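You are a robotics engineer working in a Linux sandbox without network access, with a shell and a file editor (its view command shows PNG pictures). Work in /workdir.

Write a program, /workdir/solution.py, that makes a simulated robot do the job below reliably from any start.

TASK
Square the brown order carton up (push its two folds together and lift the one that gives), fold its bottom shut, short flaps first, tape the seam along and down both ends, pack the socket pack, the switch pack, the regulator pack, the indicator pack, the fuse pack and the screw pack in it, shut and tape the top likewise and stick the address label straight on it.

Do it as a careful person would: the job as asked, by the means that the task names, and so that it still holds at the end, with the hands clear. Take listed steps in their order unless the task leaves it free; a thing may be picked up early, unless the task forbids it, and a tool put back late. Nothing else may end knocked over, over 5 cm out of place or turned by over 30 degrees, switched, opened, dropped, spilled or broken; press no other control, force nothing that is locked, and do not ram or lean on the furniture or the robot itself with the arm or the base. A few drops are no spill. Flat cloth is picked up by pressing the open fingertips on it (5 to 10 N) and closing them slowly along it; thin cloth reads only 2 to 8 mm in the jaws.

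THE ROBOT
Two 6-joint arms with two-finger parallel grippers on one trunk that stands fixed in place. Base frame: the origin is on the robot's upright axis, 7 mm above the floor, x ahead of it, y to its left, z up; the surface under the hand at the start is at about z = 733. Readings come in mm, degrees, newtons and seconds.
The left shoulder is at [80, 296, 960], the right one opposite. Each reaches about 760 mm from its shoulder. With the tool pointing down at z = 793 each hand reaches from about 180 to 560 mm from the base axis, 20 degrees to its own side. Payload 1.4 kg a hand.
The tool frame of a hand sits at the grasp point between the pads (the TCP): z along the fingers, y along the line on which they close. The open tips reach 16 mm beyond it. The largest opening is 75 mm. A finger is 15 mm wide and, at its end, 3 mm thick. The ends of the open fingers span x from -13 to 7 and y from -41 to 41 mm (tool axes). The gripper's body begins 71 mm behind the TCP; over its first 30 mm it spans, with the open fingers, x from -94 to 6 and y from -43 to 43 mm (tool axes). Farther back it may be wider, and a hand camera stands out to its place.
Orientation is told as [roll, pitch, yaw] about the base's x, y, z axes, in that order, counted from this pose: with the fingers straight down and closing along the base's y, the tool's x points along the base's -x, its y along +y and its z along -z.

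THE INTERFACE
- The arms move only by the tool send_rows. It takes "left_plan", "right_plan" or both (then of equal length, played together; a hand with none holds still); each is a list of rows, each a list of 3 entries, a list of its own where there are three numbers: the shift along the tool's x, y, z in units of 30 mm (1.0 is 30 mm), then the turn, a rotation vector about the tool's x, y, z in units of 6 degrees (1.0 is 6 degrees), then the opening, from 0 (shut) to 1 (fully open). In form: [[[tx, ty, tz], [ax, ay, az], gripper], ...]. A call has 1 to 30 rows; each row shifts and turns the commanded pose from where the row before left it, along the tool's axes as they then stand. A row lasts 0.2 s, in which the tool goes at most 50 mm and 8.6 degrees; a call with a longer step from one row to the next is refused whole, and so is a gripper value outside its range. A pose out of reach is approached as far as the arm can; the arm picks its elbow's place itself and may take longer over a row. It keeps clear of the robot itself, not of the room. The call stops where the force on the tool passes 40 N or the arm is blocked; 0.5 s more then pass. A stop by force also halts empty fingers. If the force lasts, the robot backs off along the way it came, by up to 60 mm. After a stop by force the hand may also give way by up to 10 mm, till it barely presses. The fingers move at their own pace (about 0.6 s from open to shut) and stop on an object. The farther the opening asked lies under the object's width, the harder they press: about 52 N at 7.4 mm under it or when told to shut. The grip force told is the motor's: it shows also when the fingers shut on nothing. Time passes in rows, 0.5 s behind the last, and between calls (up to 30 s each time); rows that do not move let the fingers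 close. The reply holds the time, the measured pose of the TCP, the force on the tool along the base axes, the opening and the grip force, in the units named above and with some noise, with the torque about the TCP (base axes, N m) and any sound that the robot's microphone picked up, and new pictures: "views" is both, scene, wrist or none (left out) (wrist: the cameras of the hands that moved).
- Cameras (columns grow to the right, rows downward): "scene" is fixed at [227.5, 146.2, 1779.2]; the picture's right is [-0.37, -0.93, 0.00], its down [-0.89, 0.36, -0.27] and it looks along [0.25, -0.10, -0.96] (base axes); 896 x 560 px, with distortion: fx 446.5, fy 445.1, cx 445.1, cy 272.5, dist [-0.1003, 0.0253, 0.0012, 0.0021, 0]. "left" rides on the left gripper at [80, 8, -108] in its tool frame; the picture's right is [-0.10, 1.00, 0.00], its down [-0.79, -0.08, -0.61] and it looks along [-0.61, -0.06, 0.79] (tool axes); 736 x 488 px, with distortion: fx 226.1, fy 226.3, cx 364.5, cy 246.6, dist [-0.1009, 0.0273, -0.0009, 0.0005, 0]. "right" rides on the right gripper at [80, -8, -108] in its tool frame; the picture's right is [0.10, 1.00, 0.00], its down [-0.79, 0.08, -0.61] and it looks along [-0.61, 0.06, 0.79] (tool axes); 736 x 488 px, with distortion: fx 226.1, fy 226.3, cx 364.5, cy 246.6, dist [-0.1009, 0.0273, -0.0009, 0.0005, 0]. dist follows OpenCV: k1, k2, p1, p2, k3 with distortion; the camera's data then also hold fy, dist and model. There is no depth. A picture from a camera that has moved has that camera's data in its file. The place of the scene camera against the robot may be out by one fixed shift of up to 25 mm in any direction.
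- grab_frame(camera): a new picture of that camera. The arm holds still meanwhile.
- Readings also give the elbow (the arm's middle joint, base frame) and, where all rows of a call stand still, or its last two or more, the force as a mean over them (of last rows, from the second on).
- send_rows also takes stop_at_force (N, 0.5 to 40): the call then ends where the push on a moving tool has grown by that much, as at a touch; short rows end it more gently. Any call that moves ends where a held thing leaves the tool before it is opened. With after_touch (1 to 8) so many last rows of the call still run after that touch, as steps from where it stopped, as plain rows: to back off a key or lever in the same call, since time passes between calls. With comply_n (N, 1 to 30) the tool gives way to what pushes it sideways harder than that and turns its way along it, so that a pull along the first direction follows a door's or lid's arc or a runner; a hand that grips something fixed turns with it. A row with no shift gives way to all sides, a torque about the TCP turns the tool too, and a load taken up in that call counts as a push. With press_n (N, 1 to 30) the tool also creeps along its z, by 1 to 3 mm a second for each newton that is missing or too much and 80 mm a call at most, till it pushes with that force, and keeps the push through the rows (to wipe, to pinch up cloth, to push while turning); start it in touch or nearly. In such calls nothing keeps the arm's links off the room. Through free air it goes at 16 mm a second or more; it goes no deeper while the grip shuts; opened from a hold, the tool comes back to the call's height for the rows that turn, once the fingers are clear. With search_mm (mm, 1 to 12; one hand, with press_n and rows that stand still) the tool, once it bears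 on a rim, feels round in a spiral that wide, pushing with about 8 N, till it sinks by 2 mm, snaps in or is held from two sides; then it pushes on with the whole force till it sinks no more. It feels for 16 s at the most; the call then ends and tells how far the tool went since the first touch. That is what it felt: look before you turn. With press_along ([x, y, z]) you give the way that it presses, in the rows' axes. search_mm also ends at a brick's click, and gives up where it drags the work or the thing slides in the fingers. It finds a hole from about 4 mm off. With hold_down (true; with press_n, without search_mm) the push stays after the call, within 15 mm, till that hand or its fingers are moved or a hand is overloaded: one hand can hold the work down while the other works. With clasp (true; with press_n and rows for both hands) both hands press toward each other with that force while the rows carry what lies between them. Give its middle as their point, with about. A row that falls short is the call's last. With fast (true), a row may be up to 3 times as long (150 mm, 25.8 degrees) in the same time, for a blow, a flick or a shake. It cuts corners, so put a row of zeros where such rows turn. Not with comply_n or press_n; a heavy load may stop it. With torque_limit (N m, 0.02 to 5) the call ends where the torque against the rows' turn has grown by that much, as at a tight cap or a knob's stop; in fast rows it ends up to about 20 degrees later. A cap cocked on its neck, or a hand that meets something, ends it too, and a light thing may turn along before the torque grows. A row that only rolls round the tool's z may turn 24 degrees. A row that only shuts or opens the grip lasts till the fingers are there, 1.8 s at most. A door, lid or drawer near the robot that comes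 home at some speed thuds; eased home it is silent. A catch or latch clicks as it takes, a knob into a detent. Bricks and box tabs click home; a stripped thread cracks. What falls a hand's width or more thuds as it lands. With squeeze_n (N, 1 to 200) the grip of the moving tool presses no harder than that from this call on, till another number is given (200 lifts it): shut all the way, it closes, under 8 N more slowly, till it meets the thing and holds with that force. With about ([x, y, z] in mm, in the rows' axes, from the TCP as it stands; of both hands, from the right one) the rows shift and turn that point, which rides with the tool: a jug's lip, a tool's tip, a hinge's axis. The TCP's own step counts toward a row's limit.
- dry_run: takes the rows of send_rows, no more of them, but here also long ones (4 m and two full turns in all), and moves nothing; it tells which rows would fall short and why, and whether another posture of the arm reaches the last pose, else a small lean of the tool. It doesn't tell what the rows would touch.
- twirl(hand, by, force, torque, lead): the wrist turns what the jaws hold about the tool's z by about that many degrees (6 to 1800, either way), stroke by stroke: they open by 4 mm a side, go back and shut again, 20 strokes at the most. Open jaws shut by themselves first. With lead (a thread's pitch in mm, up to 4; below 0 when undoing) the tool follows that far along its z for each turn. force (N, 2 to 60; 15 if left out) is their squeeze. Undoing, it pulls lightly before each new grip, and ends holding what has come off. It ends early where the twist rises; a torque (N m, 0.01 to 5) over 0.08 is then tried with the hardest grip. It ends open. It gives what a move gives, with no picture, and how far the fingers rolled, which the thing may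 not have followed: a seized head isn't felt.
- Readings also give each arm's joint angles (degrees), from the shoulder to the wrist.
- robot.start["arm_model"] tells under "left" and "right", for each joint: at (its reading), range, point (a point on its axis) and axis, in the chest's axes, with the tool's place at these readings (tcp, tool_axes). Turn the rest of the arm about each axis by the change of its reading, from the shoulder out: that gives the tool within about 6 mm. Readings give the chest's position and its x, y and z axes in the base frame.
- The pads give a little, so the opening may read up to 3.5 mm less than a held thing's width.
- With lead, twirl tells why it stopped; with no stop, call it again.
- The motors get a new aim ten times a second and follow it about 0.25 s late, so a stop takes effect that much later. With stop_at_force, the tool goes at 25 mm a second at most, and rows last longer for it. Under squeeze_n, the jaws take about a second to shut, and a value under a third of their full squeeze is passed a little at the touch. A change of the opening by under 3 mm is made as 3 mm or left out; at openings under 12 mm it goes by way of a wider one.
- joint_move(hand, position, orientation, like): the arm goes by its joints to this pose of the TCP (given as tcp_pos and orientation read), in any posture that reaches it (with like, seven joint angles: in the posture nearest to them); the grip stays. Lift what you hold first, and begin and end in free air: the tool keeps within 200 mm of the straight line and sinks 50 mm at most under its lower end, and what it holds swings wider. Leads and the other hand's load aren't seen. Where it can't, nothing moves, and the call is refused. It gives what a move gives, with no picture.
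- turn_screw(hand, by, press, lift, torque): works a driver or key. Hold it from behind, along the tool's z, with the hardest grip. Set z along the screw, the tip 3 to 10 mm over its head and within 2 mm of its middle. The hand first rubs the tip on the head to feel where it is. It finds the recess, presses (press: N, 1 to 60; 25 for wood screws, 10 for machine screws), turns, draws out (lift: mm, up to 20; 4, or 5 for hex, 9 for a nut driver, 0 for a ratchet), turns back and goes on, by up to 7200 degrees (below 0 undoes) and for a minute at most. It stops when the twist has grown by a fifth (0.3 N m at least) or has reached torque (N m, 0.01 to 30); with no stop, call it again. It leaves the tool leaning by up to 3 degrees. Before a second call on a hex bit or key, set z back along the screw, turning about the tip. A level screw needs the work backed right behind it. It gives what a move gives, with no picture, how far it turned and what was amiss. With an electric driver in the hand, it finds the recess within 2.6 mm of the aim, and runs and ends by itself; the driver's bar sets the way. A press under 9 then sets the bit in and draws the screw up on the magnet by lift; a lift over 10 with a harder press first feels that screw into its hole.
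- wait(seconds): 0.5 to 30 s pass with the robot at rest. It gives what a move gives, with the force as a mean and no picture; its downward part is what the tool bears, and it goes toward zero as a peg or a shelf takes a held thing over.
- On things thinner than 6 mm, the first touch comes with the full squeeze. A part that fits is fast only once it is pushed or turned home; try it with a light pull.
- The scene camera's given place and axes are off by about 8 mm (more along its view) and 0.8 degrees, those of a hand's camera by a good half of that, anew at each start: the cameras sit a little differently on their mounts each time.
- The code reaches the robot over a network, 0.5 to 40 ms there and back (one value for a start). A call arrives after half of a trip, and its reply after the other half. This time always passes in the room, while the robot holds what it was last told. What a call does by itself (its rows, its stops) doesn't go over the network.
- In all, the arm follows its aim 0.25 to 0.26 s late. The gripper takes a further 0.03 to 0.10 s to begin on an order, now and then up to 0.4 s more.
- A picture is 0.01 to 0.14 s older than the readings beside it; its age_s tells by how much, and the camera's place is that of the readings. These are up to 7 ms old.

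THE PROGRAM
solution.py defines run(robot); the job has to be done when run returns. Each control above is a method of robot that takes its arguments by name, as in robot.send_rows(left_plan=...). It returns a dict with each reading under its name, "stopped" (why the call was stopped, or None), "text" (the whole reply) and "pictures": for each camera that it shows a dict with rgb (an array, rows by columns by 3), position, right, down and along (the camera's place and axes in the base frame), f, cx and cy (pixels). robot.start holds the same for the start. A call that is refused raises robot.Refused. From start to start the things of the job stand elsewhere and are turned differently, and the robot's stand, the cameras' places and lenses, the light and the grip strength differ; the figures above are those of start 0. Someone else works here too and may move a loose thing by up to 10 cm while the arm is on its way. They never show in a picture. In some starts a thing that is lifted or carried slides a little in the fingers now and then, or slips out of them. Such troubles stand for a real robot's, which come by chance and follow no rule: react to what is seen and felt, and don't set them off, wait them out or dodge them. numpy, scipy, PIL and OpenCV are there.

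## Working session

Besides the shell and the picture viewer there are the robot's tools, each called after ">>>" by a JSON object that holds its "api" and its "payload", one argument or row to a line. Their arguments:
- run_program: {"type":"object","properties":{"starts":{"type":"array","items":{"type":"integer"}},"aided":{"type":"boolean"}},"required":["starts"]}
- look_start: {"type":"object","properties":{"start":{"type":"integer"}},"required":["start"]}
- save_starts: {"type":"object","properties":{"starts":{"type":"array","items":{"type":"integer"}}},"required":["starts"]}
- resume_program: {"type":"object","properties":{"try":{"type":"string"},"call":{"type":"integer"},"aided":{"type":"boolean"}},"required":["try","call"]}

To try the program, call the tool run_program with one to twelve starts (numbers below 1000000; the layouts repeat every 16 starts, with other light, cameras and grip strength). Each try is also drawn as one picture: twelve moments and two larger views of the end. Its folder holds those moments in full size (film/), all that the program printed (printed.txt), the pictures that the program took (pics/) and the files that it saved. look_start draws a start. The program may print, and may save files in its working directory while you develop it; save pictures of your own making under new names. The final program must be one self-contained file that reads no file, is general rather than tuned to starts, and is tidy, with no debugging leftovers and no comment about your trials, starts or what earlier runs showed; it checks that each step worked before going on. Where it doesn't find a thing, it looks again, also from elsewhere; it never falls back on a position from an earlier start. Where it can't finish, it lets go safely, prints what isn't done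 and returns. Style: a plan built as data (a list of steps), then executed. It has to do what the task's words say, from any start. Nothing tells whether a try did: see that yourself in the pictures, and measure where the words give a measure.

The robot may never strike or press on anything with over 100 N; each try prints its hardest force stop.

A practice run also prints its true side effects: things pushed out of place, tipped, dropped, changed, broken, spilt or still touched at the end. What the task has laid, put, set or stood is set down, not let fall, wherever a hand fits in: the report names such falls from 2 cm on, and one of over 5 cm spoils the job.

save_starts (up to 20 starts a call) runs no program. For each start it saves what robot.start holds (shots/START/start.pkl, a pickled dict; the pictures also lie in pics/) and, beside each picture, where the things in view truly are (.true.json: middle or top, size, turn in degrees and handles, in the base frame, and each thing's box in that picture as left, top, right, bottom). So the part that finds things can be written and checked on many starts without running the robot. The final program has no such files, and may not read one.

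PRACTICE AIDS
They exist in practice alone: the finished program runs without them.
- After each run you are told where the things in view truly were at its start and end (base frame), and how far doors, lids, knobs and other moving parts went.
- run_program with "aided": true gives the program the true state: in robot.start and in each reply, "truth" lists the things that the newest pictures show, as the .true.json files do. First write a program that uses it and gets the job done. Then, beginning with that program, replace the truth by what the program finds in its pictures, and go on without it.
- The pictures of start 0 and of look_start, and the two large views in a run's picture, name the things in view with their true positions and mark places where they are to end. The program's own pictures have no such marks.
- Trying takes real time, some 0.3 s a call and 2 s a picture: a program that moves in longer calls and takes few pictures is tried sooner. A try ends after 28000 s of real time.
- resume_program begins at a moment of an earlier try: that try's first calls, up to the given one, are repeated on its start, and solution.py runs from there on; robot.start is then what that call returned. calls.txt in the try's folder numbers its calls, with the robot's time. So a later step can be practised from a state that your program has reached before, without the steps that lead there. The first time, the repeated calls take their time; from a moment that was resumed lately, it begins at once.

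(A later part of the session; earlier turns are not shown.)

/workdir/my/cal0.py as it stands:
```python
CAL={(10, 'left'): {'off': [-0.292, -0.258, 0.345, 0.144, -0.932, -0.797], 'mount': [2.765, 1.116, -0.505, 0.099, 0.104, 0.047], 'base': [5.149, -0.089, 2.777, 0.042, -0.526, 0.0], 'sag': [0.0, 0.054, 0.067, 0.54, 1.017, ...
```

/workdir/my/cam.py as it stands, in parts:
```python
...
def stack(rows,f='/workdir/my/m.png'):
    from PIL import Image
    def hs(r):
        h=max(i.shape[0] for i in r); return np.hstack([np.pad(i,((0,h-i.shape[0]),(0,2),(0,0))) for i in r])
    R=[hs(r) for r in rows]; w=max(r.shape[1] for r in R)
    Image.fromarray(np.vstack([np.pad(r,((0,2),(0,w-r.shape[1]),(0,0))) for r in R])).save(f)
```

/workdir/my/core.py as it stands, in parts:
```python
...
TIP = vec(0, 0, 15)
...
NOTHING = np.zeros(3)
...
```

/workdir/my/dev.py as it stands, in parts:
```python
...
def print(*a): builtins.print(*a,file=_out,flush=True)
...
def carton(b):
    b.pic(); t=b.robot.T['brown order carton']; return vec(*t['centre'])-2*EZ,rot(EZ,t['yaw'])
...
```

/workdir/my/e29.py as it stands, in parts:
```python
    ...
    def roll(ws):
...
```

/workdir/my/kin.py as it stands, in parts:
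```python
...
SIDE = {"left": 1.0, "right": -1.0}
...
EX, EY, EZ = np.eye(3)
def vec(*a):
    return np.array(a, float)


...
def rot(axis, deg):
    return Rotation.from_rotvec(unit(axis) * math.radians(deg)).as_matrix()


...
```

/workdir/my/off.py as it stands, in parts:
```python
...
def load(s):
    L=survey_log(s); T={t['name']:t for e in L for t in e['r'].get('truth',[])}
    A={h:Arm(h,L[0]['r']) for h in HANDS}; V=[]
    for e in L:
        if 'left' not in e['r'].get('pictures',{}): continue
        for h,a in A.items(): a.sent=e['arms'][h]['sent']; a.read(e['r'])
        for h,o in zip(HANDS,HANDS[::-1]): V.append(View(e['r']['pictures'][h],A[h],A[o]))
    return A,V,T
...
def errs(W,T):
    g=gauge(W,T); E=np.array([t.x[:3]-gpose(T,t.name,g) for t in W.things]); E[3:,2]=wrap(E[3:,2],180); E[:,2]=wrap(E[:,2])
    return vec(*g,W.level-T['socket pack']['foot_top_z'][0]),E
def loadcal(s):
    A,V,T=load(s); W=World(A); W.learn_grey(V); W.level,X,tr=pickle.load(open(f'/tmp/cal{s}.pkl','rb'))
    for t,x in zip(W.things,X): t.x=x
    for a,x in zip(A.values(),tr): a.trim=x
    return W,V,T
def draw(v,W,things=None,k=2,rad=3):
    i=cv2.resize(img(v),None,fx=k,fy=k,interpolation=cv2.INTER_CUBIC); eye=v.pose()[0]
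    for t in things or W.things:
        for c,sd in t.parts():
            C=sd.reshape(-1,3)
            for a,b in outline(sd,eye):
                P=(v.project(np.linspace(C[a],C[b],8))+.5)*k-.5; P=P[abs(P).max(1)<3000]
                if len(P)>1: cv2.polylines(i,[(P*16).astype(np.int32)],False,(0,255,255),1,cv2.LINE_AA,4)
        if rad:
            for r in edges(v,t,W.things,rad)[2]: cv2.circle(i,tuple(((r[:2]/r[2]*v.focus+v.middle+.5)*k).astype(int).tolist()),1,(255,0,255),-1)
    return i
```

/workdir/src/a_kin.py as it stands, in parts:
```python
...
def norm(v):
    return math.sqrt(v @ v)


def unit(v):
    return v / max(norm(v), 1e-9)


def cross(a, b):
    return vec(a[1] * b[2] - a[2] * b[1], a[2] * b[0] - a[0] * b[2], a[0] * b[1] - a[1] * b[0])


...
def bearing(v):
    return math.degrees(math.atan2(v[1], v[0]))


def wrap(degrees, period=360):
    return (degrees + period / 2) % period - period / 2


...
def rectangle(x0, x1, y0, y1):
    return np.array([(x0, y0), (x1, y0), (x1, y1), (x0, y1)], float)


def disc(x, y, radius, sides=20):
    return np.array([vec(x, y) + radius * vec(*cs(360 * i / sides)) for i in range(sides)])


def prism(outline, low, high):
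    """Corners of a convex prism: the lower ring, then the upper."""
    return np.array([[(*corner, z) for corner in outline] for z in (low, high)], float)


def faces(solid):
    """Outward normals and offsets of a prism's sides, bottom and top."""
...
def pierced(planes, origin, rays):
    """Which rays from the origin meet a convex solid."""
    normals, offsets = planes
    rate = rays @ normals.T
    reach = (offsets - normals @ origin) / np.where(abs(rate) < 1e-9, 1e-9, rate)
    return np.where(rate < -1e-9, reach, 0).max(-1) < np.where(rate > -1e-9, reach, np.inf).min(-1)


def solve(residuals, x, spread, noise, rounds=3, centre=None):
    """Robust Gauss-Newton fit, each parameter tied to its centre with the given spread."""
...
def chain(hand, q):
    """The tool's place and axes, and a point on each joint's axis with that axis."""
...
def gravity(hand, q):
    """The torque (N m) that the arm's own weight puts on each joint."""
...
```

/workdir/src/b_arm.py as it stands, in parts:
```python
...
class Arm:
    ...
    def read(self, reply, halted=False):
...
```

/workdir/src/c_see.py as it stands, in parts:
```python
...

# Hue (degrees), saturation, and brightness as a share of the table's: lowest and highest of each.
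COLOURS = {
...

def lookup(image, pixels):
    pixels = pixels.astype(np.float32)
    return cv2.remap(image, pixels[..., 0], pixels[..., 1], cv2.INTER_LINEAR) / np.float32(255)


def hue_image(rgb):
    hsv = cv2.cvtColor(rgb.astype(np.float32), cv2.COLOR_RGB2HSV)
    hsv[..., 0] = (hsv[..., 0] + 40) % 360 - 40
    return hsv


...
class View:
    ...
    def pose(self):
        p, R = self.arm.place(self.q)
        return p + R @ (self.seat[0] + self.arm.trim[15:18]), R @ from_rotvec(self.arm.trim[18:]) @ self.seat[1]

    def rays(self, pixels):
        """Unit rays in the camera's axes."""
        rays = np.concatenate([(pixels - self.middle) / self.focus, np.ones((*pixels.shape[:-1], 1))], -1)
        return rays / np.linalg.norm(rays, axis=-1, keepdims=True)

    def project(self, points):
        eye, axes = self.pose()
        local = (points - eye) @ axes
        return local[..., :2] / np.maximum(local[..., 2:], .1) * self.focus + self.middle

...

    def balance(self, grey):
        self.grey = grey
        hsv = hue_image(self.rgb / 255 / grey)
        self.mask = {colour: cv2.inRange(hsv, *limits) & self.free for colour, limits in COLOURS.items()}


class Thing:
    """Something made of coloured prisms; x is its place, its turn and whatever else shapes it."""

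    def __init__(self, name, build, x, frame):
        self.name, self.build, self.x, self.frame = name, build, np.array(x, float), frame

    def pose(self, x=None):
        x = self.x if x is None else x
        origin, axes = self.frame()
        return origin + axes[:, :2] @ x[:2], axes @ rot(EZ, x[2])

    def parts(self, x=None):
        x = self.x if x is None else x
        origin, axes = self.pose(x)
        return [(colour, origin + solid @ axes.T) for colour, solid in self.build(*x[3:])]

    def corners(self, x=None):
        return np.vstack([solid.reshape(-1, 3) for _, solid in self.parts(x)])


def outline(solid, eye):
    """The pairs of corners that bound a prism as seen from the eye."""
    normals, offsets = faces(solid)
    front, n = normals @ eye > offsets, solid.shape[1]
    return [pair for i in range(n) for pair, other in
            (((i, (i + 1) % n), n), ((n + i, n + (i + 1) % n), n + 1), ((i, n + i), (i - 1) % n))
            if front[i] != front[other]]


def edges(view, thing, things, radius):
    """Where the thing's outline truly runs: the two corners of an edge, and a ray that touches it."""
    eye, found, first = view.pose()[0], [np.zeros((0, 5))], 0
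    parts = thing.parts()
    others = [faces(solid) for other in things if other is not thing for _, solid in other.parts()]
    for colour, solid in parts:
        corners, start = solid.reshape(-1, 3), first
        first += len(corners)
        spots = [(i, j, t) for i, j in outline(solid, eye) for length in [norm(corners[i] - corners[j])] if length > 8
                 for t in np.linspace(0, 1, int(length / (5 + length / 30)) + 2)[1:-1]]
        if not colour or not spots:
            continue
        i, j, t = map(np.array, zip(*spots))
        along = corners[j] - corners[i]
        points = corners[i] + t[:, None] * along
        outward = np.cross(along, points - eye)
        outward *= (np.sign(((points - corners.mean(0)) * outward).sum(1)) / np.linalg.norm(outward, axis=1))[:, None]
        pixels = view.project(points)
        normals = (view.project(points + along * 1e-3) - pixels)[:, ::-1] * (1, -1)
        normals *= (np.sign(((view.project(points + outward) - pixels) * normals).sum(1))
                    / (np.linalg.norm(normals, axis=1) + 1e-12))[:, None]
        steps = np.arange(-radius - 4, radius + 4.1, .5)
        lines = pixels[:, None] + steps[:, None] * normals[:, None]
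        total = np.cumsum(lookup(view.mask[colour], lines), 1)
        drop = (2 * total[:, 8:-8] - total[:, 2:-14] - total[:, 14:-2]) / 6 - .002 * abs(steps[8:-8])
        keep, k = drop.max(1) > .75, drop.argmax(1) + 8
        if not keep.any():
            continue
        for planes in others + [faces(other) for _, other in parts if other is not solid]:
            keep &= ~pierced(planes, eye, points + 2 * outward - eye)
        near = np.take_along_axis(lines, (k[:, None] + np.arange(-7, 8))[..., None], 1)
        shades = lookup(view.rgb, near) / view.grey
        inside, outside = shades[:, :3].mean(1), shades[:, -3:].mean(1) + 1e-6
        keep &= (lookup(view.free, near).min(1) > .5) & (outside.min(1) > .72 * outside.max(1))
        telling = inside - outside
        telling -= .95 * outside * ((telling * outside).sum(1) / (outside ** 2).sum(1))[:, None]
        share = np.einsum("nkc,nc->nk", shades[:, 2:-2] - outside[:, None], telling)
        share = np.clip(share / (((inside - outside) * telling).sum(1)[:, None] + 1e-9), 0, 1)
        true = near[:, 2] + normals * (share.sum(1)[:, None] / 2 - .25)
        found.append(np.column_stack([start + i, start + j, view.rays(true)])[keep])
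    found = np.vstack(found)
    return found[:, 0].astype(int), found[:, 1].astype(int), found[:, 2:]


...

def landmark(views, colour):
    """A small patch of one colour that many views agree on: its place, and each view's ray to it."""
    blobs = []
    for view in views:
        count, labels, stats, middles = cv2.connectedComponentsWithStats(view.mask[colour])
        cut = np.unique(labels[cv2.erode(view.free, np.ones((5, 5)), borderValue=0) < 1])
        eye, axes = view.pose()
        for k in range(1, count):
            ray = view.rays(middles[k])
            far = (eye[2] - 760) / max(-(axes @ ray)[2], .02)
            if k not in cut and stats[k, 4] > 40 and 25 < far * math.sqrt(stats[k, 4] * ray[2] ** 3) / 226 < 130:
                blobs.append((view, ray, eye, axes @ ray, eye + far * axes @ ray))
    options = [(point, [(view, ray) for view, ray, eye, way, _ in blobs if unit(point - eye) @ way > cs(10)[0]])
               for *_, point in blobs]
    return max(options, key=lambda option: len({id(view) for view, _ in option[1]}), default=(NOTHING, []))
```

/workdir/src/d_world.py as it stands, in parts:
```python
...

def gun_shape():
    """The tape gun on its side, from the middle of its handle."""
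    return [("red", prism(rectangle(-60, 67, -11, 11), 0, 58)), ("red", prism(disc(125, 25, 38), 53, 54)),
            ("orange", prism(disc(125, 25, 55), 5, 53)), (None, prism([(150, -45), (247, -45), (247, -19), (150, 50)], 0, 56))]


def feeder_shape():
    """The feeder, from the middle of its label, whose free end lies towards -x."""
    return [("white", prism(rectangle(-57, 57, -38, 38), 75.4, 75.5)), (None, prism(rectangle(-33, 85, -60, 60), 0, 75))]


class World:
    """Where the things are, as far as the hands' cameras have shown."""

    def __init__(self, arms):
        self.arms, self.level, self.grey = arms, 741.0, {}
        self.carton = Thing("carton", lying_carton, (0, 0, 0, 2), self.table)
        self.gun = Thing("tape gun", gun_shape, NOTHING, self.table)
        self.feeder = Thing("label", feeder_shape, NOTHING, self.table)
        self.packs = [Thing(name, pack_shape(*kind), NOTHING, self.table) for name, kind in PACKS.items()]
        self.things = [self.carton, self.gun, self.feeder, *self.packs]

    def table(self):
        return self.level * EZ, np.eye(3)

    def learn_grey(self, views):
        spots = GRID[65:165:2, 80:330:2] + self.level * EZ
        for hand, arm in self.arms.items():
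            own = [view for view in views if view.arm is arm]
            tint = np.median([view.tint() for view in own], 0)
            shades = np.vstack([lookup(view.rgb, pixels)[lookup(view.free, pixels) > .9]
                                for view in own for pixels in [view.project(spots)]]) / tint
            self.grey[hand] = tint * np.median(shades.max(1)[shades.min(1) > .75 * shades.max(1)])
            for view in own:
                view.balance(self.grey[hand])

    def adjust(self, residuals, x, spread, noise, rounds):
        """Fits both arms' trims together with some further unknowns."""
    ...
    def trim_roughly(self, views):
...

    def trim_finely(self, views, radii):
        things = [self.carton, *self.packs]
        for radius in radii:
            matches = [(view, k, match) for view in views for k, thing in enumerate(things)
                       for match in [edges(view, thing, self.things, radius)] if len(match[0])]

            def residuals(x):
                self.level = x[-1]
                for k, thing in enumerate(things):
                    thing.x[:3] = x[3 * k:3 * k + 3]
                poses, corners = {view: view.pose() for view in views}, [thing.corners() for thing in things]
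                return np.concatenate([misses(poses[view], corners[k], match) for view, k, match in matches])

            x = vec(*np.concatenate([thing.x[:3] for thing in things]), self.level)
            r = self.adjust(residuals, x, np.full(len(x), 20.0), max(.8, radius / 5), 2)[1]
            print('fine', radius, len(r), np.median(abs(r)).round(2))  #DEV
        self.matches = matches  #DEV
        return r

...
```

View /workdir/my/m.png

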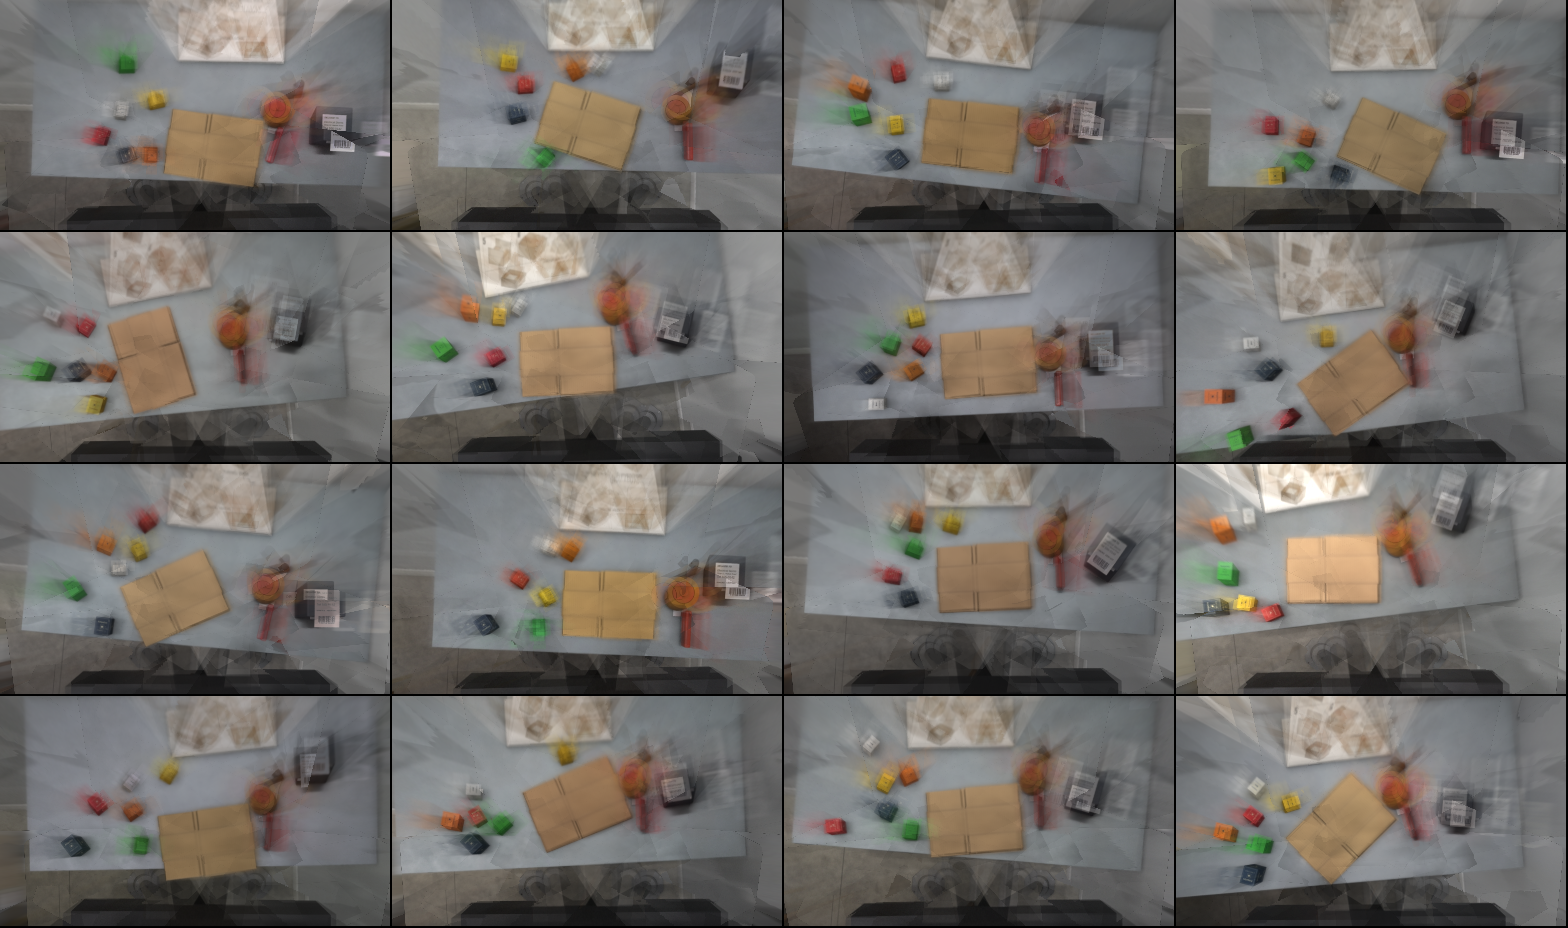

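```bash
cd /workdir/src; python3 - <<'E'
s=open('c_see.py').read()
a=s.index("# Hue (degrees)"); b=s.index("def lookup")
s=s[:a]+'''def colours(shift=0.0, card=.4):
    """Lowest and highest hue, saturation and brightness (the table's is 1), for the packs' shift of hue
    and the carton's saturation."""
    return {"brown": ((20, .55 * card, .22), (46, card + .25, 9)),
            "green": ((90, .28, .25), (150, 1, 9)),
            "yellow": ((39 + shift / 2, 1.1 * card, .3), (64, 1, 9)),
            "orange": ((11 + shift, 1.22 * card, .3), (32 + shift, 1, 9)),
            "red": ((-24, .38, .2), (11 + shift, 1, 9)),
            "navy": ((185, .11, .1), (245, .7, 1)),
            "scarlet": ((-22, .3, .15), (15, 1, 9)),
            "amber": ((17, card + .1, .15), (42, 1, 9))}


'''+s[b:]
a=s.index("    def balance("); b=s.index("class Thing")
s=s[:a]+'''    def balance(self, grey, limits):
        self.grey = grey
        hsv = hue_image(self.rgb / 255 / grey)
        self.mask = {colour: cv2.inRange(hsv, *span) & self.free for colour, span in limits.items()}
        self.mask["white"] = (np.clip(160 * (hsv[..., 2] * (1 - hsv[..., 1]) - .3), 0, 255)).astype(np.uint8) & self.free


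'''+s[b:]
a=s.index("def edges("); b=s.index("def landmark")
s=s[:a]+'''def edges(view, thing, things, radius):
    """Where the thing's outline truly runs: the two corners of each edge and a ray that touches it.
    Also gives the number of outline points that were in sight."""
    eye, found, first, tried = view.pose()[0], [np.zeros((0, 5))], 0, 0
    parts = thing.parts()
    hiding = [faces(solid) for other in things if other is not thing for _, solid in other.parts()]
    for colour, solid in parts:
        corners, start = solid.reshape(-1, 3), first
        first += len(corners)
        spots = [(i, j, t) for i, j in outline(solid, eye) for length in [norm(corners[i] - corners[j])] if length > 8
                 for t in np.linspace(0, 1, int(length / (5 + length / 30)) + 2)[1:-1]]
        if not colour or not spots:
            continue
        i, j, t = map(np.array, zip(*spots))
        along = corners[j] - corners[i]
        points = corners[i] + t[:, None] * along
        outward = np.cross(along, points - eye)
        outward *= (np.sign(((points - corners.mean(0)) * outward).sum(1)) / np.linalg.norm(outward, axis=1))[:, None]
        pixels = view.project(points)
        keep = lookup(view.free, pixels[None])[0] > .5
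        if not keep.any():
            continue
        for planes in hiding + [faces(other) for shade, other in parts if shade and other is not solid]:
            keep &= ~pierced(planes, eye, points + 2 * outward - eye)
        tried += keep.sum()
        normals = (view.project(points + along * 1e-3) - pixels)[:, ::-1] * (1, -1)
        normals *= (np.sign(((view.project(points + outward) - pixels) * normals).sum(1))
                    / (np.linalg.norm(normals, axis=1) + 1e-12))[:, None]
        good, true = crossings(view, colour, pixels, normals, radius)
        found.append(np.column_stack([start + i, start + j, view.rays(true)])[keep & good])
    found = np.vstack(found)
    return (found[:, 0].astype(int), found[:, 1].astype(int), found[:, 2:]), tried


def crossings(view, colour, pixels, normals, radius):
    """Along each normal: whether the colour gives way to something grey, and exactly where."""
    steps = np.arange(-radius - 4, radius + 4.1, .5)
    lines = pixels[:, None] + steps[:, None] * normals[:, None]
    total = np.cumsum(lookup(view.mask[colour], lines), 1)
    drop = (2 * total[:, 8:-8] - total[:, 2:-14] - total[:, 14:-2]) / 6 * (1 - .004 * abs(steps[8:-8]))
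    near = np.take_along_axis(lines, (drop.argmax(1)[:, None] + np.arange(1, 16))[..., None], 1)
    shades = lookup(view.rgb, near) / view.grey
    inside, outside = shades[:, :3].mean(1), shades[:, -3:].mean(1) + 1e-6
    good = (drop.max(1) > (.08 if colour == "white" else .7)) & (lookup(view.free, near).min(1) > .5)
    telling = inside - outside
    telling -= .95 * outside * ((telling * outside).sum(1) / (outside ** 2).sum(1))[:, None]
    share = np.einsum("nkc,nc->nk", shades[:, 2:-2] - outside[:, None], telling)
    share = np.clip(share / (((inside - outside) * telling).sum(1)[:, None] + 1e-9), 0, 1)
    return good & (outside.min(1) > .68 * outside.max(1)), near[:, 2] + normals * (share.sum(1)[:, None] / 2 - .25)


def misses(pose, corners, match):
    """How far, in pixels, the matched rays pass outside their edges."""
    (eye, axes), (i, j, rays) = pose, match
    normals = np.cross(corners[i] - eye, corners[j] - eye)
    return 226 * (normals * (rays @ axes.T)).sum(1) / np.linalg.norm(normals, axis=1)


def refine(thing, views, things, spread=(15, 15, 10), radii=(8, 4, 3)):
    """Fits the thing to its outlines; gives the share of the outline that agrees."""
    start = thing.x.copy()
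    for radius in radii:
        found = [(view.pose(), *edges(view, thing, things, radius)) for view in views]

        def residuals(x):
            corners = thing.corners(x)
            return np.concatenate([misses(pose, corners, match) for pose, match, _ in found]) - thing.halo

        thing.x, r = solve(residuals, thing.x, vec(*spread), max(.8, radius / 5), centre=start)
    return float(np.exp(-r * r / 3).sum() / (15 + sum(tried for *_, tried in found)))


CELL = 4
GRID = np.stack(np.meshgrid(np.arange(40, 960, CELL), np.arange(-760, 800, CELL), 0, indexing="ij"), -1)[:, :, 0]


def paint(chart, points, value, origin=GRID[0, 0]):
    """Fills the hull of some points on a chart of the table."""
    cells = (points.reshape(-1, 3) - origin)[:, 1::-1] / CELL
    cv2.fillConvexPoly(chart, cv2.convexHull((16 * cells).astype(np.int32)), value, shift=4)


def overhead(views, colour, z):
    """For each cell of a level plane, the share of the views that show the colour there."""
    seen, count, points = 0, .02, (GRID + z * EZ).astype(np.float32)
    for view in views:
        pixels, sight = view.project(points), view.pose()[0] - points
        weight = np.maximum(sight[..., 2], 0) ** 2 / np.einsum("ijk,ijk->ij", sight, sight)
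        seen, count = seen + weight * lookup(view.mask[colour], pixels), count + weight * lookup(view.free, pixels)
    return (seen / count).astype(np.float32)


def search(thing, views, layers, yaws, allowed, count=3):
    """The places and turns at which the thing best matches the views, seen at a height for each colour."""
    charts = {colour: overhead(views, colour, z) for colour, z in layers.items()}
    parts, scores = thing.build(*thing.x[3:]), []
    half = int(max(np.linalg.norm(solid[..., :2], axis=-1).max() for _, solid in parts) / CELL) + 5
    for yaw in yaws:
        score = 0
        for colour, chart in charts.items():
            inside, whole = np.zeros((2, 2 * half + 1, 2 * half + 1), np.uint8)
            for shade, solid in parts:
                for image, value in ((whole, 1), (inside, int(shade == colour))):
                    paint(image, solid @ rot(EZ, yaw).T, value, -half * CELL)
            around = cv2.dilate(whole, cv2.getStructuringElement(cv2.MORPH_ELLIPSE, (7, 7))) - inside
            score = score + cv2.filter2D(chart, -1, inside / inside.sum() - around / around.sum())
        scores.append(score * allowed)
    best, turn, places = np.max(scores, 0), np.argmax(scores, 0), []
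    for _ in range(count):
        cell = np.unravel_index(best.argmax(), best.shape)
        places.append((float(best[cell]), vec(*GRID[cell][:2], yaws[turn[cell]])))
        best[np.linalg.norm(GRID - GRID[cell], axis=-1) < 30] = 0
    return [place for score, place in places if score >= .6 * places[0][0]]


'''+s[b:]
s=s.replace('''    return [pair for i in range(n) for pair, other in
            (((i, (i + 1) % n), n), ((n + i, n + (i + 1) % n), n + 1), ((i, n + i), (i - 1) % n))
            if front[i] != front[other]]''','''    rays = solid.reshape(-1, 3) - eye
    return [(a, b) if cross(rays[a], rays[b]) @ rays.mean(0) < 0 else (b, a) for i in range(n)
            for a, b, other in ((i, (i + 1) % n, n), (n + i, n + (i + 1) % n, n + 1), (i, n + i, (i - 1) % n))
            if front[i] != front[other]]''').replace('as seen from the eye."""','as seen from the eye, each pair in the same sense."""')
s=s.replace("np.array(x, float), frame\n","np.array(x, float), frame\n        self.halo = 0.0\n")
open('c_see.py','w').write(s)

s=open('d_world.py').read()
a=s.index("def gun_shape"); b=s.index("class World")
s=s[:a]+'''def gun_shape():
    """The tape gun on its side, from the middle of its handle: head, roll, hub and handle."""
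    return [(None, prism([(50, -30), (247, -45), (247, -19), (150, 50)], 0, 54)),
            ("amber", prism(disc(128.5, 25, 53), 5.5, 54.5)), ("scarlet", prism(disc(128.5, 25, 33), 54, 55)),
            ("scarlet", prism(rectangle(-59.5, 67, -10, 10), 15, 44.5))]


def feeder_shape():
    """The feeder, from the middle of its label, whose free end lies towards -x."""
    return [(None, prism(rectangle(-33, 85, -60, 60), 0, 75)), ("white", prism(rectangle(-57, 57, -38, 38), 75.4, 75.5))]


def board_shape():
    return [("white", prism(rectangle(0, 70, -210, 210), 0, 450))]


'''+s[b:]
s=s.replace("        self.packs = [","        self.board = Thing(\"board\", board_shape, NOTHING, self.table)\n        self.packs = [")
s=s.replace('''            for view in own:
                view.balance(self.grey[hand])
''','''        self.balance(views)
        green, brown = (np.median(hue_image(np.vstack([view.rgb[view.mask[colour] > 0][::9] / view.grey
                                                       for view in views])[None])[0], 0) for colour in ("green", "brown"))
        self.limits = colours(float(np.clip(green[0] - 119, -9, 9)), float(brown[1]))
        self.balance(views)

    def balance(self, views):
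        for view in views:
            view.balance(self.grey[view.arm.hand], self.limits)
''').replace("self.level, self.grey = arms, 741.0, {}","self.level, self.grey, self.limits = arms, 741.0, {}, colours()").replace("def learn_grey","def learn_colours")
a=s.index("    def trim_finely")
s=s[:a]+'''    def trim_finely(self, views, things, radii):
        for radius in radii:
            matches = [(view, k, match) for view in views for k, thing in enumerate(things)
                       for match, _ in [edges(view, thing, self.things, radius)] if len(match[0])]

            def residuals(x):
                self.level = x[-1]
                for thing, values in zip(things, x[:-1].reshape(-1, 4)):
                    thing.x[:3], thing.halo = values[:3], values[3]
                poses, corners = {view: view.pose() for view in views}, [thing.corners() for thing in things]
                return np.concatenate([misses(poses[view], corners[k], match) - things[k].halo
                                       for view, k, match in matches])

            x = vec(*np.ravel([(*thing.x[:3], thing.halo) for thing in things]), self.level)
            r = self.adjust(residuals, x, vec(*(20, 20, 10, .2) * len(things), 20), max(.8, radius / 5), 2)[1]
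            print('fine', radius, len(r), np.median(abs(r)).round(2))  #DEV
        return r

    def spot(self, thing, views, known, exact=True):
        """Searches the whole table for a thing, away from those known; gives how well it fits."""
        allowed = np.ones(GRID.shape[:2], np.uint8)
        for other in known:
            for _, solid in other.parts() if other is not thing else ():
                paint(allowed, solid, 0)
        if thing is not self.board:
            paint(allowed, np.vstack([self.board.corners(), self.board.corners() + 400 * EX]), 0)
        layers = {colour: self.level + solid[..., 2].max() for colour, solid in thing.build(*thing.x[3:]) if colour}
        yaws = range(-90, 90, 10) if thing in self.packs else range(-180, 180, 6)
        if thing is self.board:
            layers, yaws, allowed = {"white": self.level + 10}, range(-24, 25, 3), allowed * (GRID[..., 0] > 540)
        places, fits = search(thing, views, layers, yaws, cv2.erode(allowed, np.ones((7, 7)))), []
        thing.x[:3] = places[0]
        if not exact:
            return None
        for place in places:
            for turn in (0, 90) if thing in self.packs else (0,):
                thing.x[:3] = place + turn * EZ
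                fits.append((refine(thing, views, known, (15, 15, 10, 1)[:len(thing.x)]), list(thing.x)))
        fit, thing.x[:] = max(fits)
        print('spot', thing.name, thing.x, [round(f, 2) for f, _ in fits])  #DEV
        return fit

    def find_edge(self, views):
        """The table's near edge: the line along which the picture brightens most."""
        chart = np.log(overhead(views, "white", self.level) + .2)
        step = np.clip(np.roll(chart, -2, 0) - np.roll(chart, 2, 0), -.1, .15)
        middles = np.array([thing.corners().mean(0) for thing in self.things])
        ys, options = np.arange(-450, 650, 12), []
        for near, slope in itertools.product(range(150, 460, 3), np.arange(-.4, .4, .008)):
            if (middles[:, 0] - near - slope * middles[:, 1]).min() > 15:
                cells = (np.stack([ys, np.maximum(near + slope * ys, 140)], -1) - GRID[0, 0, 1::-1]) / CELL
                options.append((lookup(step, cells[None]).sum(), near, slope))
        _, near, slope = max(options)
        self.edge = near * EX, unit(vec(1, -slope, 0))

    def turn_carton_right(self, views):
        """Of the flat carton's two like turns, takes the one that has its flaps' slits in the right place."""
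        origin, axes = self.carton.pose()
        other = vec(*(origin - 150 * axes[:, 1])[:2], wrap(self.carton.x[2] + 180), 2)

        def slits(x):
            origin, axes = self.carton.pose(x)
            points = origin + np.array([[(t, u, 11) for u in range(-56, -23)] for t in (-110, -90, -70, 70, 90, 110)]) @ axes.T
            lines = [line for view in views for pixels in [view.project(points)]
                     for line in lookup(view.rgb, pixels)[..., 0][lookup(view.free, pixels).min(1) > .5]]
            return np.mean([line.min() / (np.median(line) + 1e-6) for line in lines])

        print('slits', slits(self.carton.x), slits(other))  #DEV
        self.carton.x = min(self.carton.x, other, key=slits)

    def survey(self, views):
        self.learn_colours(views)
        self.trim_roughly(views)
        self.spot(self.board, views, [], False)
        for i, thing in enumerate(self.things):
            self.spot(thing, views, self.things[:i], False)
        self.trim_finely(views, [self.carton, *self.packs], (10, 5))
        self.turn_carton_right(views)
        fits = {thing: self.spot(thing, views, self.things) for thing in self.things[1:]}
        r = self.trim_finely(views, [self.carton, *(thing for thing in fits if fits[thing] > .25)], (4, 3))
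        self.spot(self.board, views, [], False)
        self.find_edge(views)
        return fits, r
'''
open('d_world.py','w').write(s)
E
cd ../my; sed -i 's/learn_grey/learn_colours/; s/edges(v,t,W.things,rad)\[2\]/edges(v,t,W.things,rad)[0][2]/; s/W.level,X,tr=pickle/W.level,X,tr,W.board.x,W.edge=pickle/' off.py
cat > t4.py <<'E'
from off import *
import off
if len(sys.argv)>2: off.print=lambda *a:0
for s in map(int,sys.argv[1:]):
    t0=time.time(); A,V,T=load(s); W=World(A); fits,r=W.survey(V)
    m,E=errs(W,T); print(s,'%ds'%(time.time()-t0),m,len(r),np.median(abs(r)).round(2),abs(E[3:]).max(0),*E[:3],(100*vec(*fits.values())).astype(int),W.board.x.astype(int),int(W.edge[0][0]),round(bearing(W.edge[1])))
    if len(sys.argv)==2: print([round(t.halo,2) for t in W.things])
    pickle.dump((W.level,[t.x for t in W.things],[a.trim for a in A.values()],W.board.x,W.edge),open(f'/tmp/cal{s}.pkl','wb'))
E
export OMP_NUM_THREADS=1; python3 t4.py 7 && { python3 t4.py 8 9 10 11 12 13 14 15 > /tmp/o0 & python3 t4.py 0 1 2 3 4 5 6; wait; cat /tmp/o0; }
```

```text
rough [5, 13, 7, 17] [ 139.   521.6  759.4  516.7  200.4  742.8  524.3 -106.9  766.6  518.3 -100.4  773.9] 0.4855917246515692
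fine 10 3000 0.71
fine 5 3416 0.6
slits 0.97759414 0.5169781
spot tape gun [ 393.1 -139.2    6.4] [0.26, 0.18, 0.17]
spot label [ 571.1 -307.7  -22.1] [0.19, 0.16, 0.13]
spot socket pack [140.1 525.9 -72.8] [0.75, 0.54, 0.75, 0.52]
spot switch pack [394.7 411.7  44.8] [0.79, 0.55, 0.26, 0.28]
spot regulator pack [297.1 601.6  -0.3] [0.7, 0.43, 0.7, 0.44]
spot indicator pack [212.7 336.8  46.4] [0.81, 0.62, 0.65, 0.59]
spot fuse pack [520.1 196.4 -87.6] [0.8, 0.42]
spot screw pack [490.8 488.7   5.2] [0.73, 0.43]
fine 4 4200 0.32
fine 3 4647 0.33
7 18s [-9.4  4.3  0.2  3.4] 4647 0.33 [1. 1. 2.] [0.6 0.5 0.6] [2.5 3.5 0.5] [-10.1   0.4  -0.4] [25 19 74 79 70 81 79 73] [620 172   9] 165 8
[np.float64(-0.11), np.float64(-0.13), 0.0, np.float64(-0.18), np.float64(-0.48), np.float64(-0.57), np.float64(-0.39), np.float64(-0.58), np.float64(0.33)]
0 17s [ 3.6  6.3  0.8 -0.4] 5711 0.32 [0.3 0.4 1.2] [ 0.3 -0.9 -0. ] [2.  1.9 0.2] [  0.5   1.4 178.4] [66 79 89 69 85 89 90 87] [ 700 -128    0] 228 -2
1 17s [-7.4 -1.  -0.4  2.3] 5921 0.3 [0.5 0.7 0.5] [ 0.1 -0.3  0.1] [1.5 1.5 0.3] [  0.7   0.2 179.8] [62 60 84 83 87 89 87 78] [744 -40   0] 279 0
2 17s [-2.4  4.   0.5  1.4] 5171 0.31 [0.4 1.2 0.5] [ 0.3 -0.7  0.1] [0.9 0.3 0.8] [-1.  -0.9 -0.2] [62 80 80 80 87 91 90 86] [692  20  -6] 210 -6
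3 17s [-7.8  2.   0.   2. ] 5170 0.27 [0.7 0.9 0.6] [ 0.1 -0.7  0.1] [ 0.7  3.1 -0.1] [-0.5  1.3 -0.8] [64 78 85 80 89 79 76 89] [664 -32   3] 192 -1
4 18s [-13.6   3.9   0.1   4.7] 4562 0.33 [0.9 1.1 1.4] [-0.  -0.6 -0.6] [ 1.  -1.6  1.7] [ -0.4  -0.7 179.8] [34 37 78 51 65 61 66 51] [688 152  12] 246 5
5 17s [ 4.9 11.7  1.2  3.7] 3756 0.31 [1.4 1.6 1.3] [ 0.9  0.4 -0.4] [-11.2  12.8  -3.8] [-13.1   4.  175.7] [24 18 76 78 79 84 81 69] [724 216  12] 315 9
6 17s [-4.2  0.   0.4  0.3] 5124 0.31 [1.  1.1 0.6] [ 0.   0.3 -0.1] [1.8 2.6 0.6] [ 0.1  0.9 -0. ] [57 66 85 82 88 86 86 73] [680  24   6] 228 2
8 17s [-7.1 -1.5  0.1  2.2] 5237 0.3 [0.9 0.9 0.8] [-0.1  0.8  0.4] [1.7 2.1 0.3] [ 0.3  2.  -1.3] [63 75 85 82 85 88 87 89] [680 -76  -3] 222 -5
9 17s [1.2 2.8 0.8 2.8] 5740 0.31 [1.2 0.8 0.8] [ 0.6  0.1 -0.3] [2.5 2.8 0.1] [ 1.   1.5 -0.5] [63 80 87 79 87 89 86 82] [672 -80  -3] 198 -3
10 17s [3.  5.3 0.3 3.8] 5328 0.33 [ 38.9 170.3  62.3] [0.4 0.3 0.4] [2.  3.3 0.3] [ -0.8   7.5 171.7] [31 29 85 82 88 73  0 78] [616  48   6] 312 -3
11 18s [-6.9  2.7  0.1  2.3] 5020 0.33 [1.7 1.5 1. ] [ 0.3  0.  -0.6] [0.6 1.3 0.9] [-0.5 -0.5  0.3] [63 73 78 50 82 85 77 84] [784 232   9] 345 7
12 18s [ 3.8 -4.  -0.4  3.5] 4597 0.34 [307.4 173.6  42.7] [ 0.7  1.7 -0.1] [0.7 4.  0.1] [-20.8   7.2 177.8] [30 20 82 65 78 65 79 36] [720 -96   6] 264 1
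13 19s [0.7 4.7 0.6 1.6] 4981 0.34 [0.6 1.3 1.6] [ 0.2  0.6 -0.4] [1.3 1.8 1.1] [ -0.5   0.  180. ] [58 71 91 76 76 63 85 76] [752 128   3] 282 3
14 17s [-1.8  4.5  0.6  1.2] 5002 0.33 [2.2 1.  0.3] [ 0.1 -0.3  0.3] [ 0.2  3.  -0.5] [-12.4   4.1 179.1] [26 21 88 70 87 74 82 83] [580  60   6] 306 -4
15 17s [-11.2  -0.    0.4   3. ] 5053 0.29 [2.6 2.7 0.7] [-0.   2.2  0.3] [0.6 5.2 0.3] [0.8 3.  0. ] [61 68 88 88 77 80 90 80] [684 144   6] 219 5
```

```bash
cd /workdir/src; python3 - <<'E'
s=open('c_see.py').read()
s=s.replace("""    parts, scores = thing.build""","""    charts = {colour: np.maximum(chart, np.percentile(chart, 70)) for colour, chart in charts.items()}
    parts, scores = thing.build""")
open('c_see.py','w').write(s)
s=open('d_world.py').read()
s=s.replace("yaws = range(-90, 90, 10) if thing in self.packs else range(-180, 180, 6)","yaws = range(-180, 180, 6) if thing is self.gun else range(-90, 90, 6)")
s=s.replace("""        self.trim_finely(views, [self.carton, *self.packs], (10, 5))
        self.turn_carton_right(views)
""","""        self.turn_carton_right(views)
        self.trim_finely(views, self.things, (14, 8, 5))
        self.turn_carton_right(views)
""")
open('d_world.py','w').write(s)
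E
cd ../my; cat >> t4.py <<'E'
    if s in(10,2,5):
        from cal0 import CAL
        WQ=[[3,24,88,1,45,-5],[45,-4,107,3,92,-28],[82,16,105,-14,137,-45],[-3,48,131,-66,39,91],[5,53,70,81,33,92],[41,10,117,1,89,0],[10,40,100,45,80,0],[0,70,60,0,90,0],[30,50,80,50,90,-60]]
        for h,a in A.items():
            c=CAL[s,h]; f=lambda:np.array([(lambda p,R:p+R@TIP)(*a.place(vec(*q))) for q in WQ]); P=f(); t=a.trim
            a.trim=vec(*c['off'],*c['sag'][1:5],*c['base'][:5],*c['mount']); Q=f(); Q=(Q-(450,100,0))@rot(EZ,m[2]).T+(450,100,0)+m[[0,1,3]]
            print('   vs old',h,(P-Q).mean(0),(P-Q).std(0),t-a.trim)
E
export OMP_NUM_THREADS=1; python3 t4.py 8 9 10 11 12 13 14 15 > /tmp/o0 & python3 t4.py 0 1 2 3 4 5 6 7; wait; cat /tmp/o0
```

```text
0 21s [ 3.8  6.3  0.8 -0.5] 5698 0.32 [0.3 0.5 0.6] [ 0.2 -1.3 -0. ] [1.9 1.6 0.2] [ 0.5  1.  -1.6] [69 83 89 70 85 89 90 87] [ 700 -128    0] 228 -2
1 21s [-7.4 -1.1 -0.4  2.2] 5957 0.31 [0.5 0.7 0.5] [ 0.1 -0.3  0.1] [1.6 1.1 0.5] [ 0.9 -0.  -0.2] [64 67 85 82 86 89 87 79] [744 -40   0] 279 0
2 20s [-2.1  4.2  0.5  1.3] 5201 0.31 [0.4 1.2 0.8] [ 0.3 -0.7  0.1] [0.8 0.3 0.8] [-1.1 -1.  -0.2] [64 86 80 80 87 91 89 87] [692  20  -6] 210 -6
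   vs old left [ 0.9  0.3 -2.9] [1.3 0.9 0.7] [-0.5 -1.3  0.2  0.5 -0.   0.1  0.1  0.1 -0.5 -0.  -1.6  0.1 -7.1 -0.  -0.3  0.3 -0.6 -2.9 -0.1 -0.1 -0. ]
   vs old right [-1.3 -0.6  1.8] [1.1 0.8 0.5] [ 0.5 -0.8  0.   0.3  0.1 -0.   0.   0.  -0.   0.3  0.8  1.  -0.7  0.  -0.2 -0.7  0.2  2.2  0.1 -0.  -0. ]
3 20s [-7.8  1.8  0.   1.8] 5173 0.27 [0.7 0.8 0.6] [ 0.1 -0.7  0.1] [0.8 2.8 0. ] [-0.5  1.1 -0.8] [67 84 85 81 89 78 77 89] [664 -32   3] 192 -1
4 21s [-15.9   2.6   0.1   4.5] 4777 0.33 [0.7 1.1 1.2] [-0.  -0.4 -0.5] [1.3 0.5 1.1] [-0.4  0.3  0.3] [72 81 80 55 82 78 80 60] [684 152   9] 243 6
5 20s [ 5.4 10.3  1.2  0.7] 5283 0.32 [1.3 1.9 0.5] [ 0.6  0.9 -0.4] [1.  2.4 0.5] [0.8 0.6 0.1] [68 85 83 78 81 86 83 76] [724 216  12] 315 9
   vs old left [-1.4  2.8 -1.6] [1.1 1.  1.1] [-1.2 -0.6  1.6 -0.5 -0.2  0.1  0.  -0.1 -0.   0.1  2.5  4.5 -2.3  0.  -0.5 -2.  -0.6 -1.1 -0.1  0.1  0. ]
   vs old right [-0.5  4.5 -2.3] [4.4 0.8 2.4] [  1.7   1.5  -2.4   0.9   0.7   0.4  -0.1   0.2  -0.2  -1.1  10.5   2.5 -10.8   0.4  -1.1  -0.1  -1.1  -0.4  -0.   -0.3   0. ]
6 21s [-3.9  0.4  0.4 -0.1] 5194 0.32 [0.6 0.7 0.6] [ 0.  -0.8 -0.1] [1.9 1.3 0.7] [ 0.1 -0.4 -0. ] [60 73 85 81 88 87 87 75] [684  20   6] 228 2
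7 21s [-8.3  1.7  0.1  4.1] 5217 0.34 [0.9 1.7 2.1] [0.4 1.  0.5] [2.1 3.9 0.5] [-0.3  2.5 -0.2] [66 85 83 80 75 84 88 72] [620 168   9] 168 7
8 20s [-6.9 -1.6  0.1  1.7] 5253 0.31 [0.9 0.9 0.8] [-0.1  0.8  0.4] [1.7 1.9 0.4] [ 0.3  1.2 -1.6] [69 80 85 82 85 89 88 88] [680 -76  -3] 222 -5
9 20s [1.2 3.  0.9 2.8] 5713 0.31 [1.2 0.8 0.8] [ 0.6  0.1 -0.3] [2.5 2.8 0.1] [ 1.   1.5 -0.5] [63 84 87 79 87 89 86 82] [672 -80  -3] 198 -3
10 20s [4.3 3.  0.3 1.7] 6435 0.32 [1.6 0.6 1.3] [-0.  -0.1  0.3] [1.8 0.6 0.9] [ 0.5 -0.4  0.3] [72 82 84 83 87 84 88 76] [772  20   0] 315 -4
   vs old left [-0.2  0.8 -2.4] [1.2 0.3 1.1] [-0.3  0.4 -0.1  0.1  0.1 -0.1 -0.   0.  -0.2 -0.2  2.5  2.2 -4.8 -0.2 -0.7 -0.8 -0.1 -1.7  0.   0.  -0.1]
   vs old right [ 0.1  2.  -0.5] [1.6 0.6 1.9] [ 0.4 -0.2 -1.   0.   0.3  0.3 -0.   0.2 -0.4 -0.4  6.1  2.6 -1.1 -0.2 -0.   0.4 -1.3 -0.5 -0.1 -0.3 -0. ]
11 21s [-7.   1.8  0.1  2.4] 5037 0.33 [1.5 1.6 1. ] [ 0.2 -0.  -0.6] [0.6 1.4 0.9] [-0.7 -0.4  0.3] [71 89 77 42 82 84 75 84] [784 232   9] 348 7
12 20s [ 4.6 -6.3 -0.5  2.1] 5400 0.33 [1.4 4.3 0.3] [ 0.6  1.4 -0.1] [1.3 2.4 0.6] [-1.   1.1  0. ] [70 80 86 75 82 74 81 78] [720 -96   6] 264 1
13 20s [1.  4.5 0.6 1.6] 4975 0.34 [0.6 1.2 1.5] [ 0.2  0.4 -0.4] [1.2 1.7 1.1] [-0.7 -0.2 -0.2] [66 86 89 76 76 62 86 77] [752 128   3] 282 3
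14 20s [-1.   3.5  0.5  0.1] 5491 0.33 [1.8 1.  0.4] [-0.  -0.7  0.2] [ 0.1  1.4 -0.1] [-1.  -0.3  0.4] [69 87 91 70 88 81 84 82] [736  88   3] 306 -5
15 21s [-11.6  -0.1   0.4   2.9] 5041 0.29 [2.6 2.8 0.5] [-0.   2.3  0.3] [0.8 5.2 0.3] [1.1 3.1 0.1] [66 86 88 88 78 80 89 79] [684 144   6] 219 5
```

```bash
cd /workdir/my; cat > an23.py <<'E'
from off import *
W,V,T=loadcal(0); rows=[]
def model(h,q,w):
    a=W.arms[h]; p,R=a.place(q); qq=q+a.trim[:6]+vec(0,*a.trim[6:10],0)*gravity(h,q); p0,R0,P,A=chain(h,qq); D=R@R0.T; P=(P-p0)@D.T+p; A=A@D.T
    tp=[prism(rectangle(-94,6,-43,43),-101,-71),prism(disc(-44,0,29,12),-160,-101),prism(rectangle(65,95,-15+8*SIDE[h],15+8*SIDE[h]),-125,-100)]
    for s in(1,-1): tp.append(np.array([prism(rectangle(-85,6,w/2,w/2+40),-64,0)[0],prism(rectangle(-5,6,w/2,w/2+3),0,15)[1]])*(1,s,1))
    out=[p+t@R.T for t in tp]; o=SIDE[h]*A[4]; l=unit(P[4]-P[3]); M=np.array([cross(l,o),l,o]).T
    out.append(P[4]+prism(disc(0,0,29,12),25,90)@M.T); out.append(P[3]+prism(disc(0,0,29,12),-35,35)[...,[2,0,1]]@M.T)
    return Thing('a',lambda:[('x',s) for s in out],NOTHING,lambda:(NOTHING,np.eye(3))),P[4]
ims=[]
for i in(12,13,4,5,18,19,20,21,22,23):
    v=V[i]; o=V[i^1]; t,c=model(o.arm.hand,o.q,75); im=draw(v,W,[t],2,0); im=(255*(im/255)**.6).astype(np.uint8)
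    u=v.project(t.corners()).clip(0,(736,488))*2; m=((u.max(0)+u.min(0))/2).clip(240,(1472-240,976-240)).astype(int); ims.append(im[m[1]-240:m[1]+240,m[0]-240:m[0]+240])
stack([ims[:4],ims[4:8]])
E
python3 an23.py
```

```text
(no output)
```

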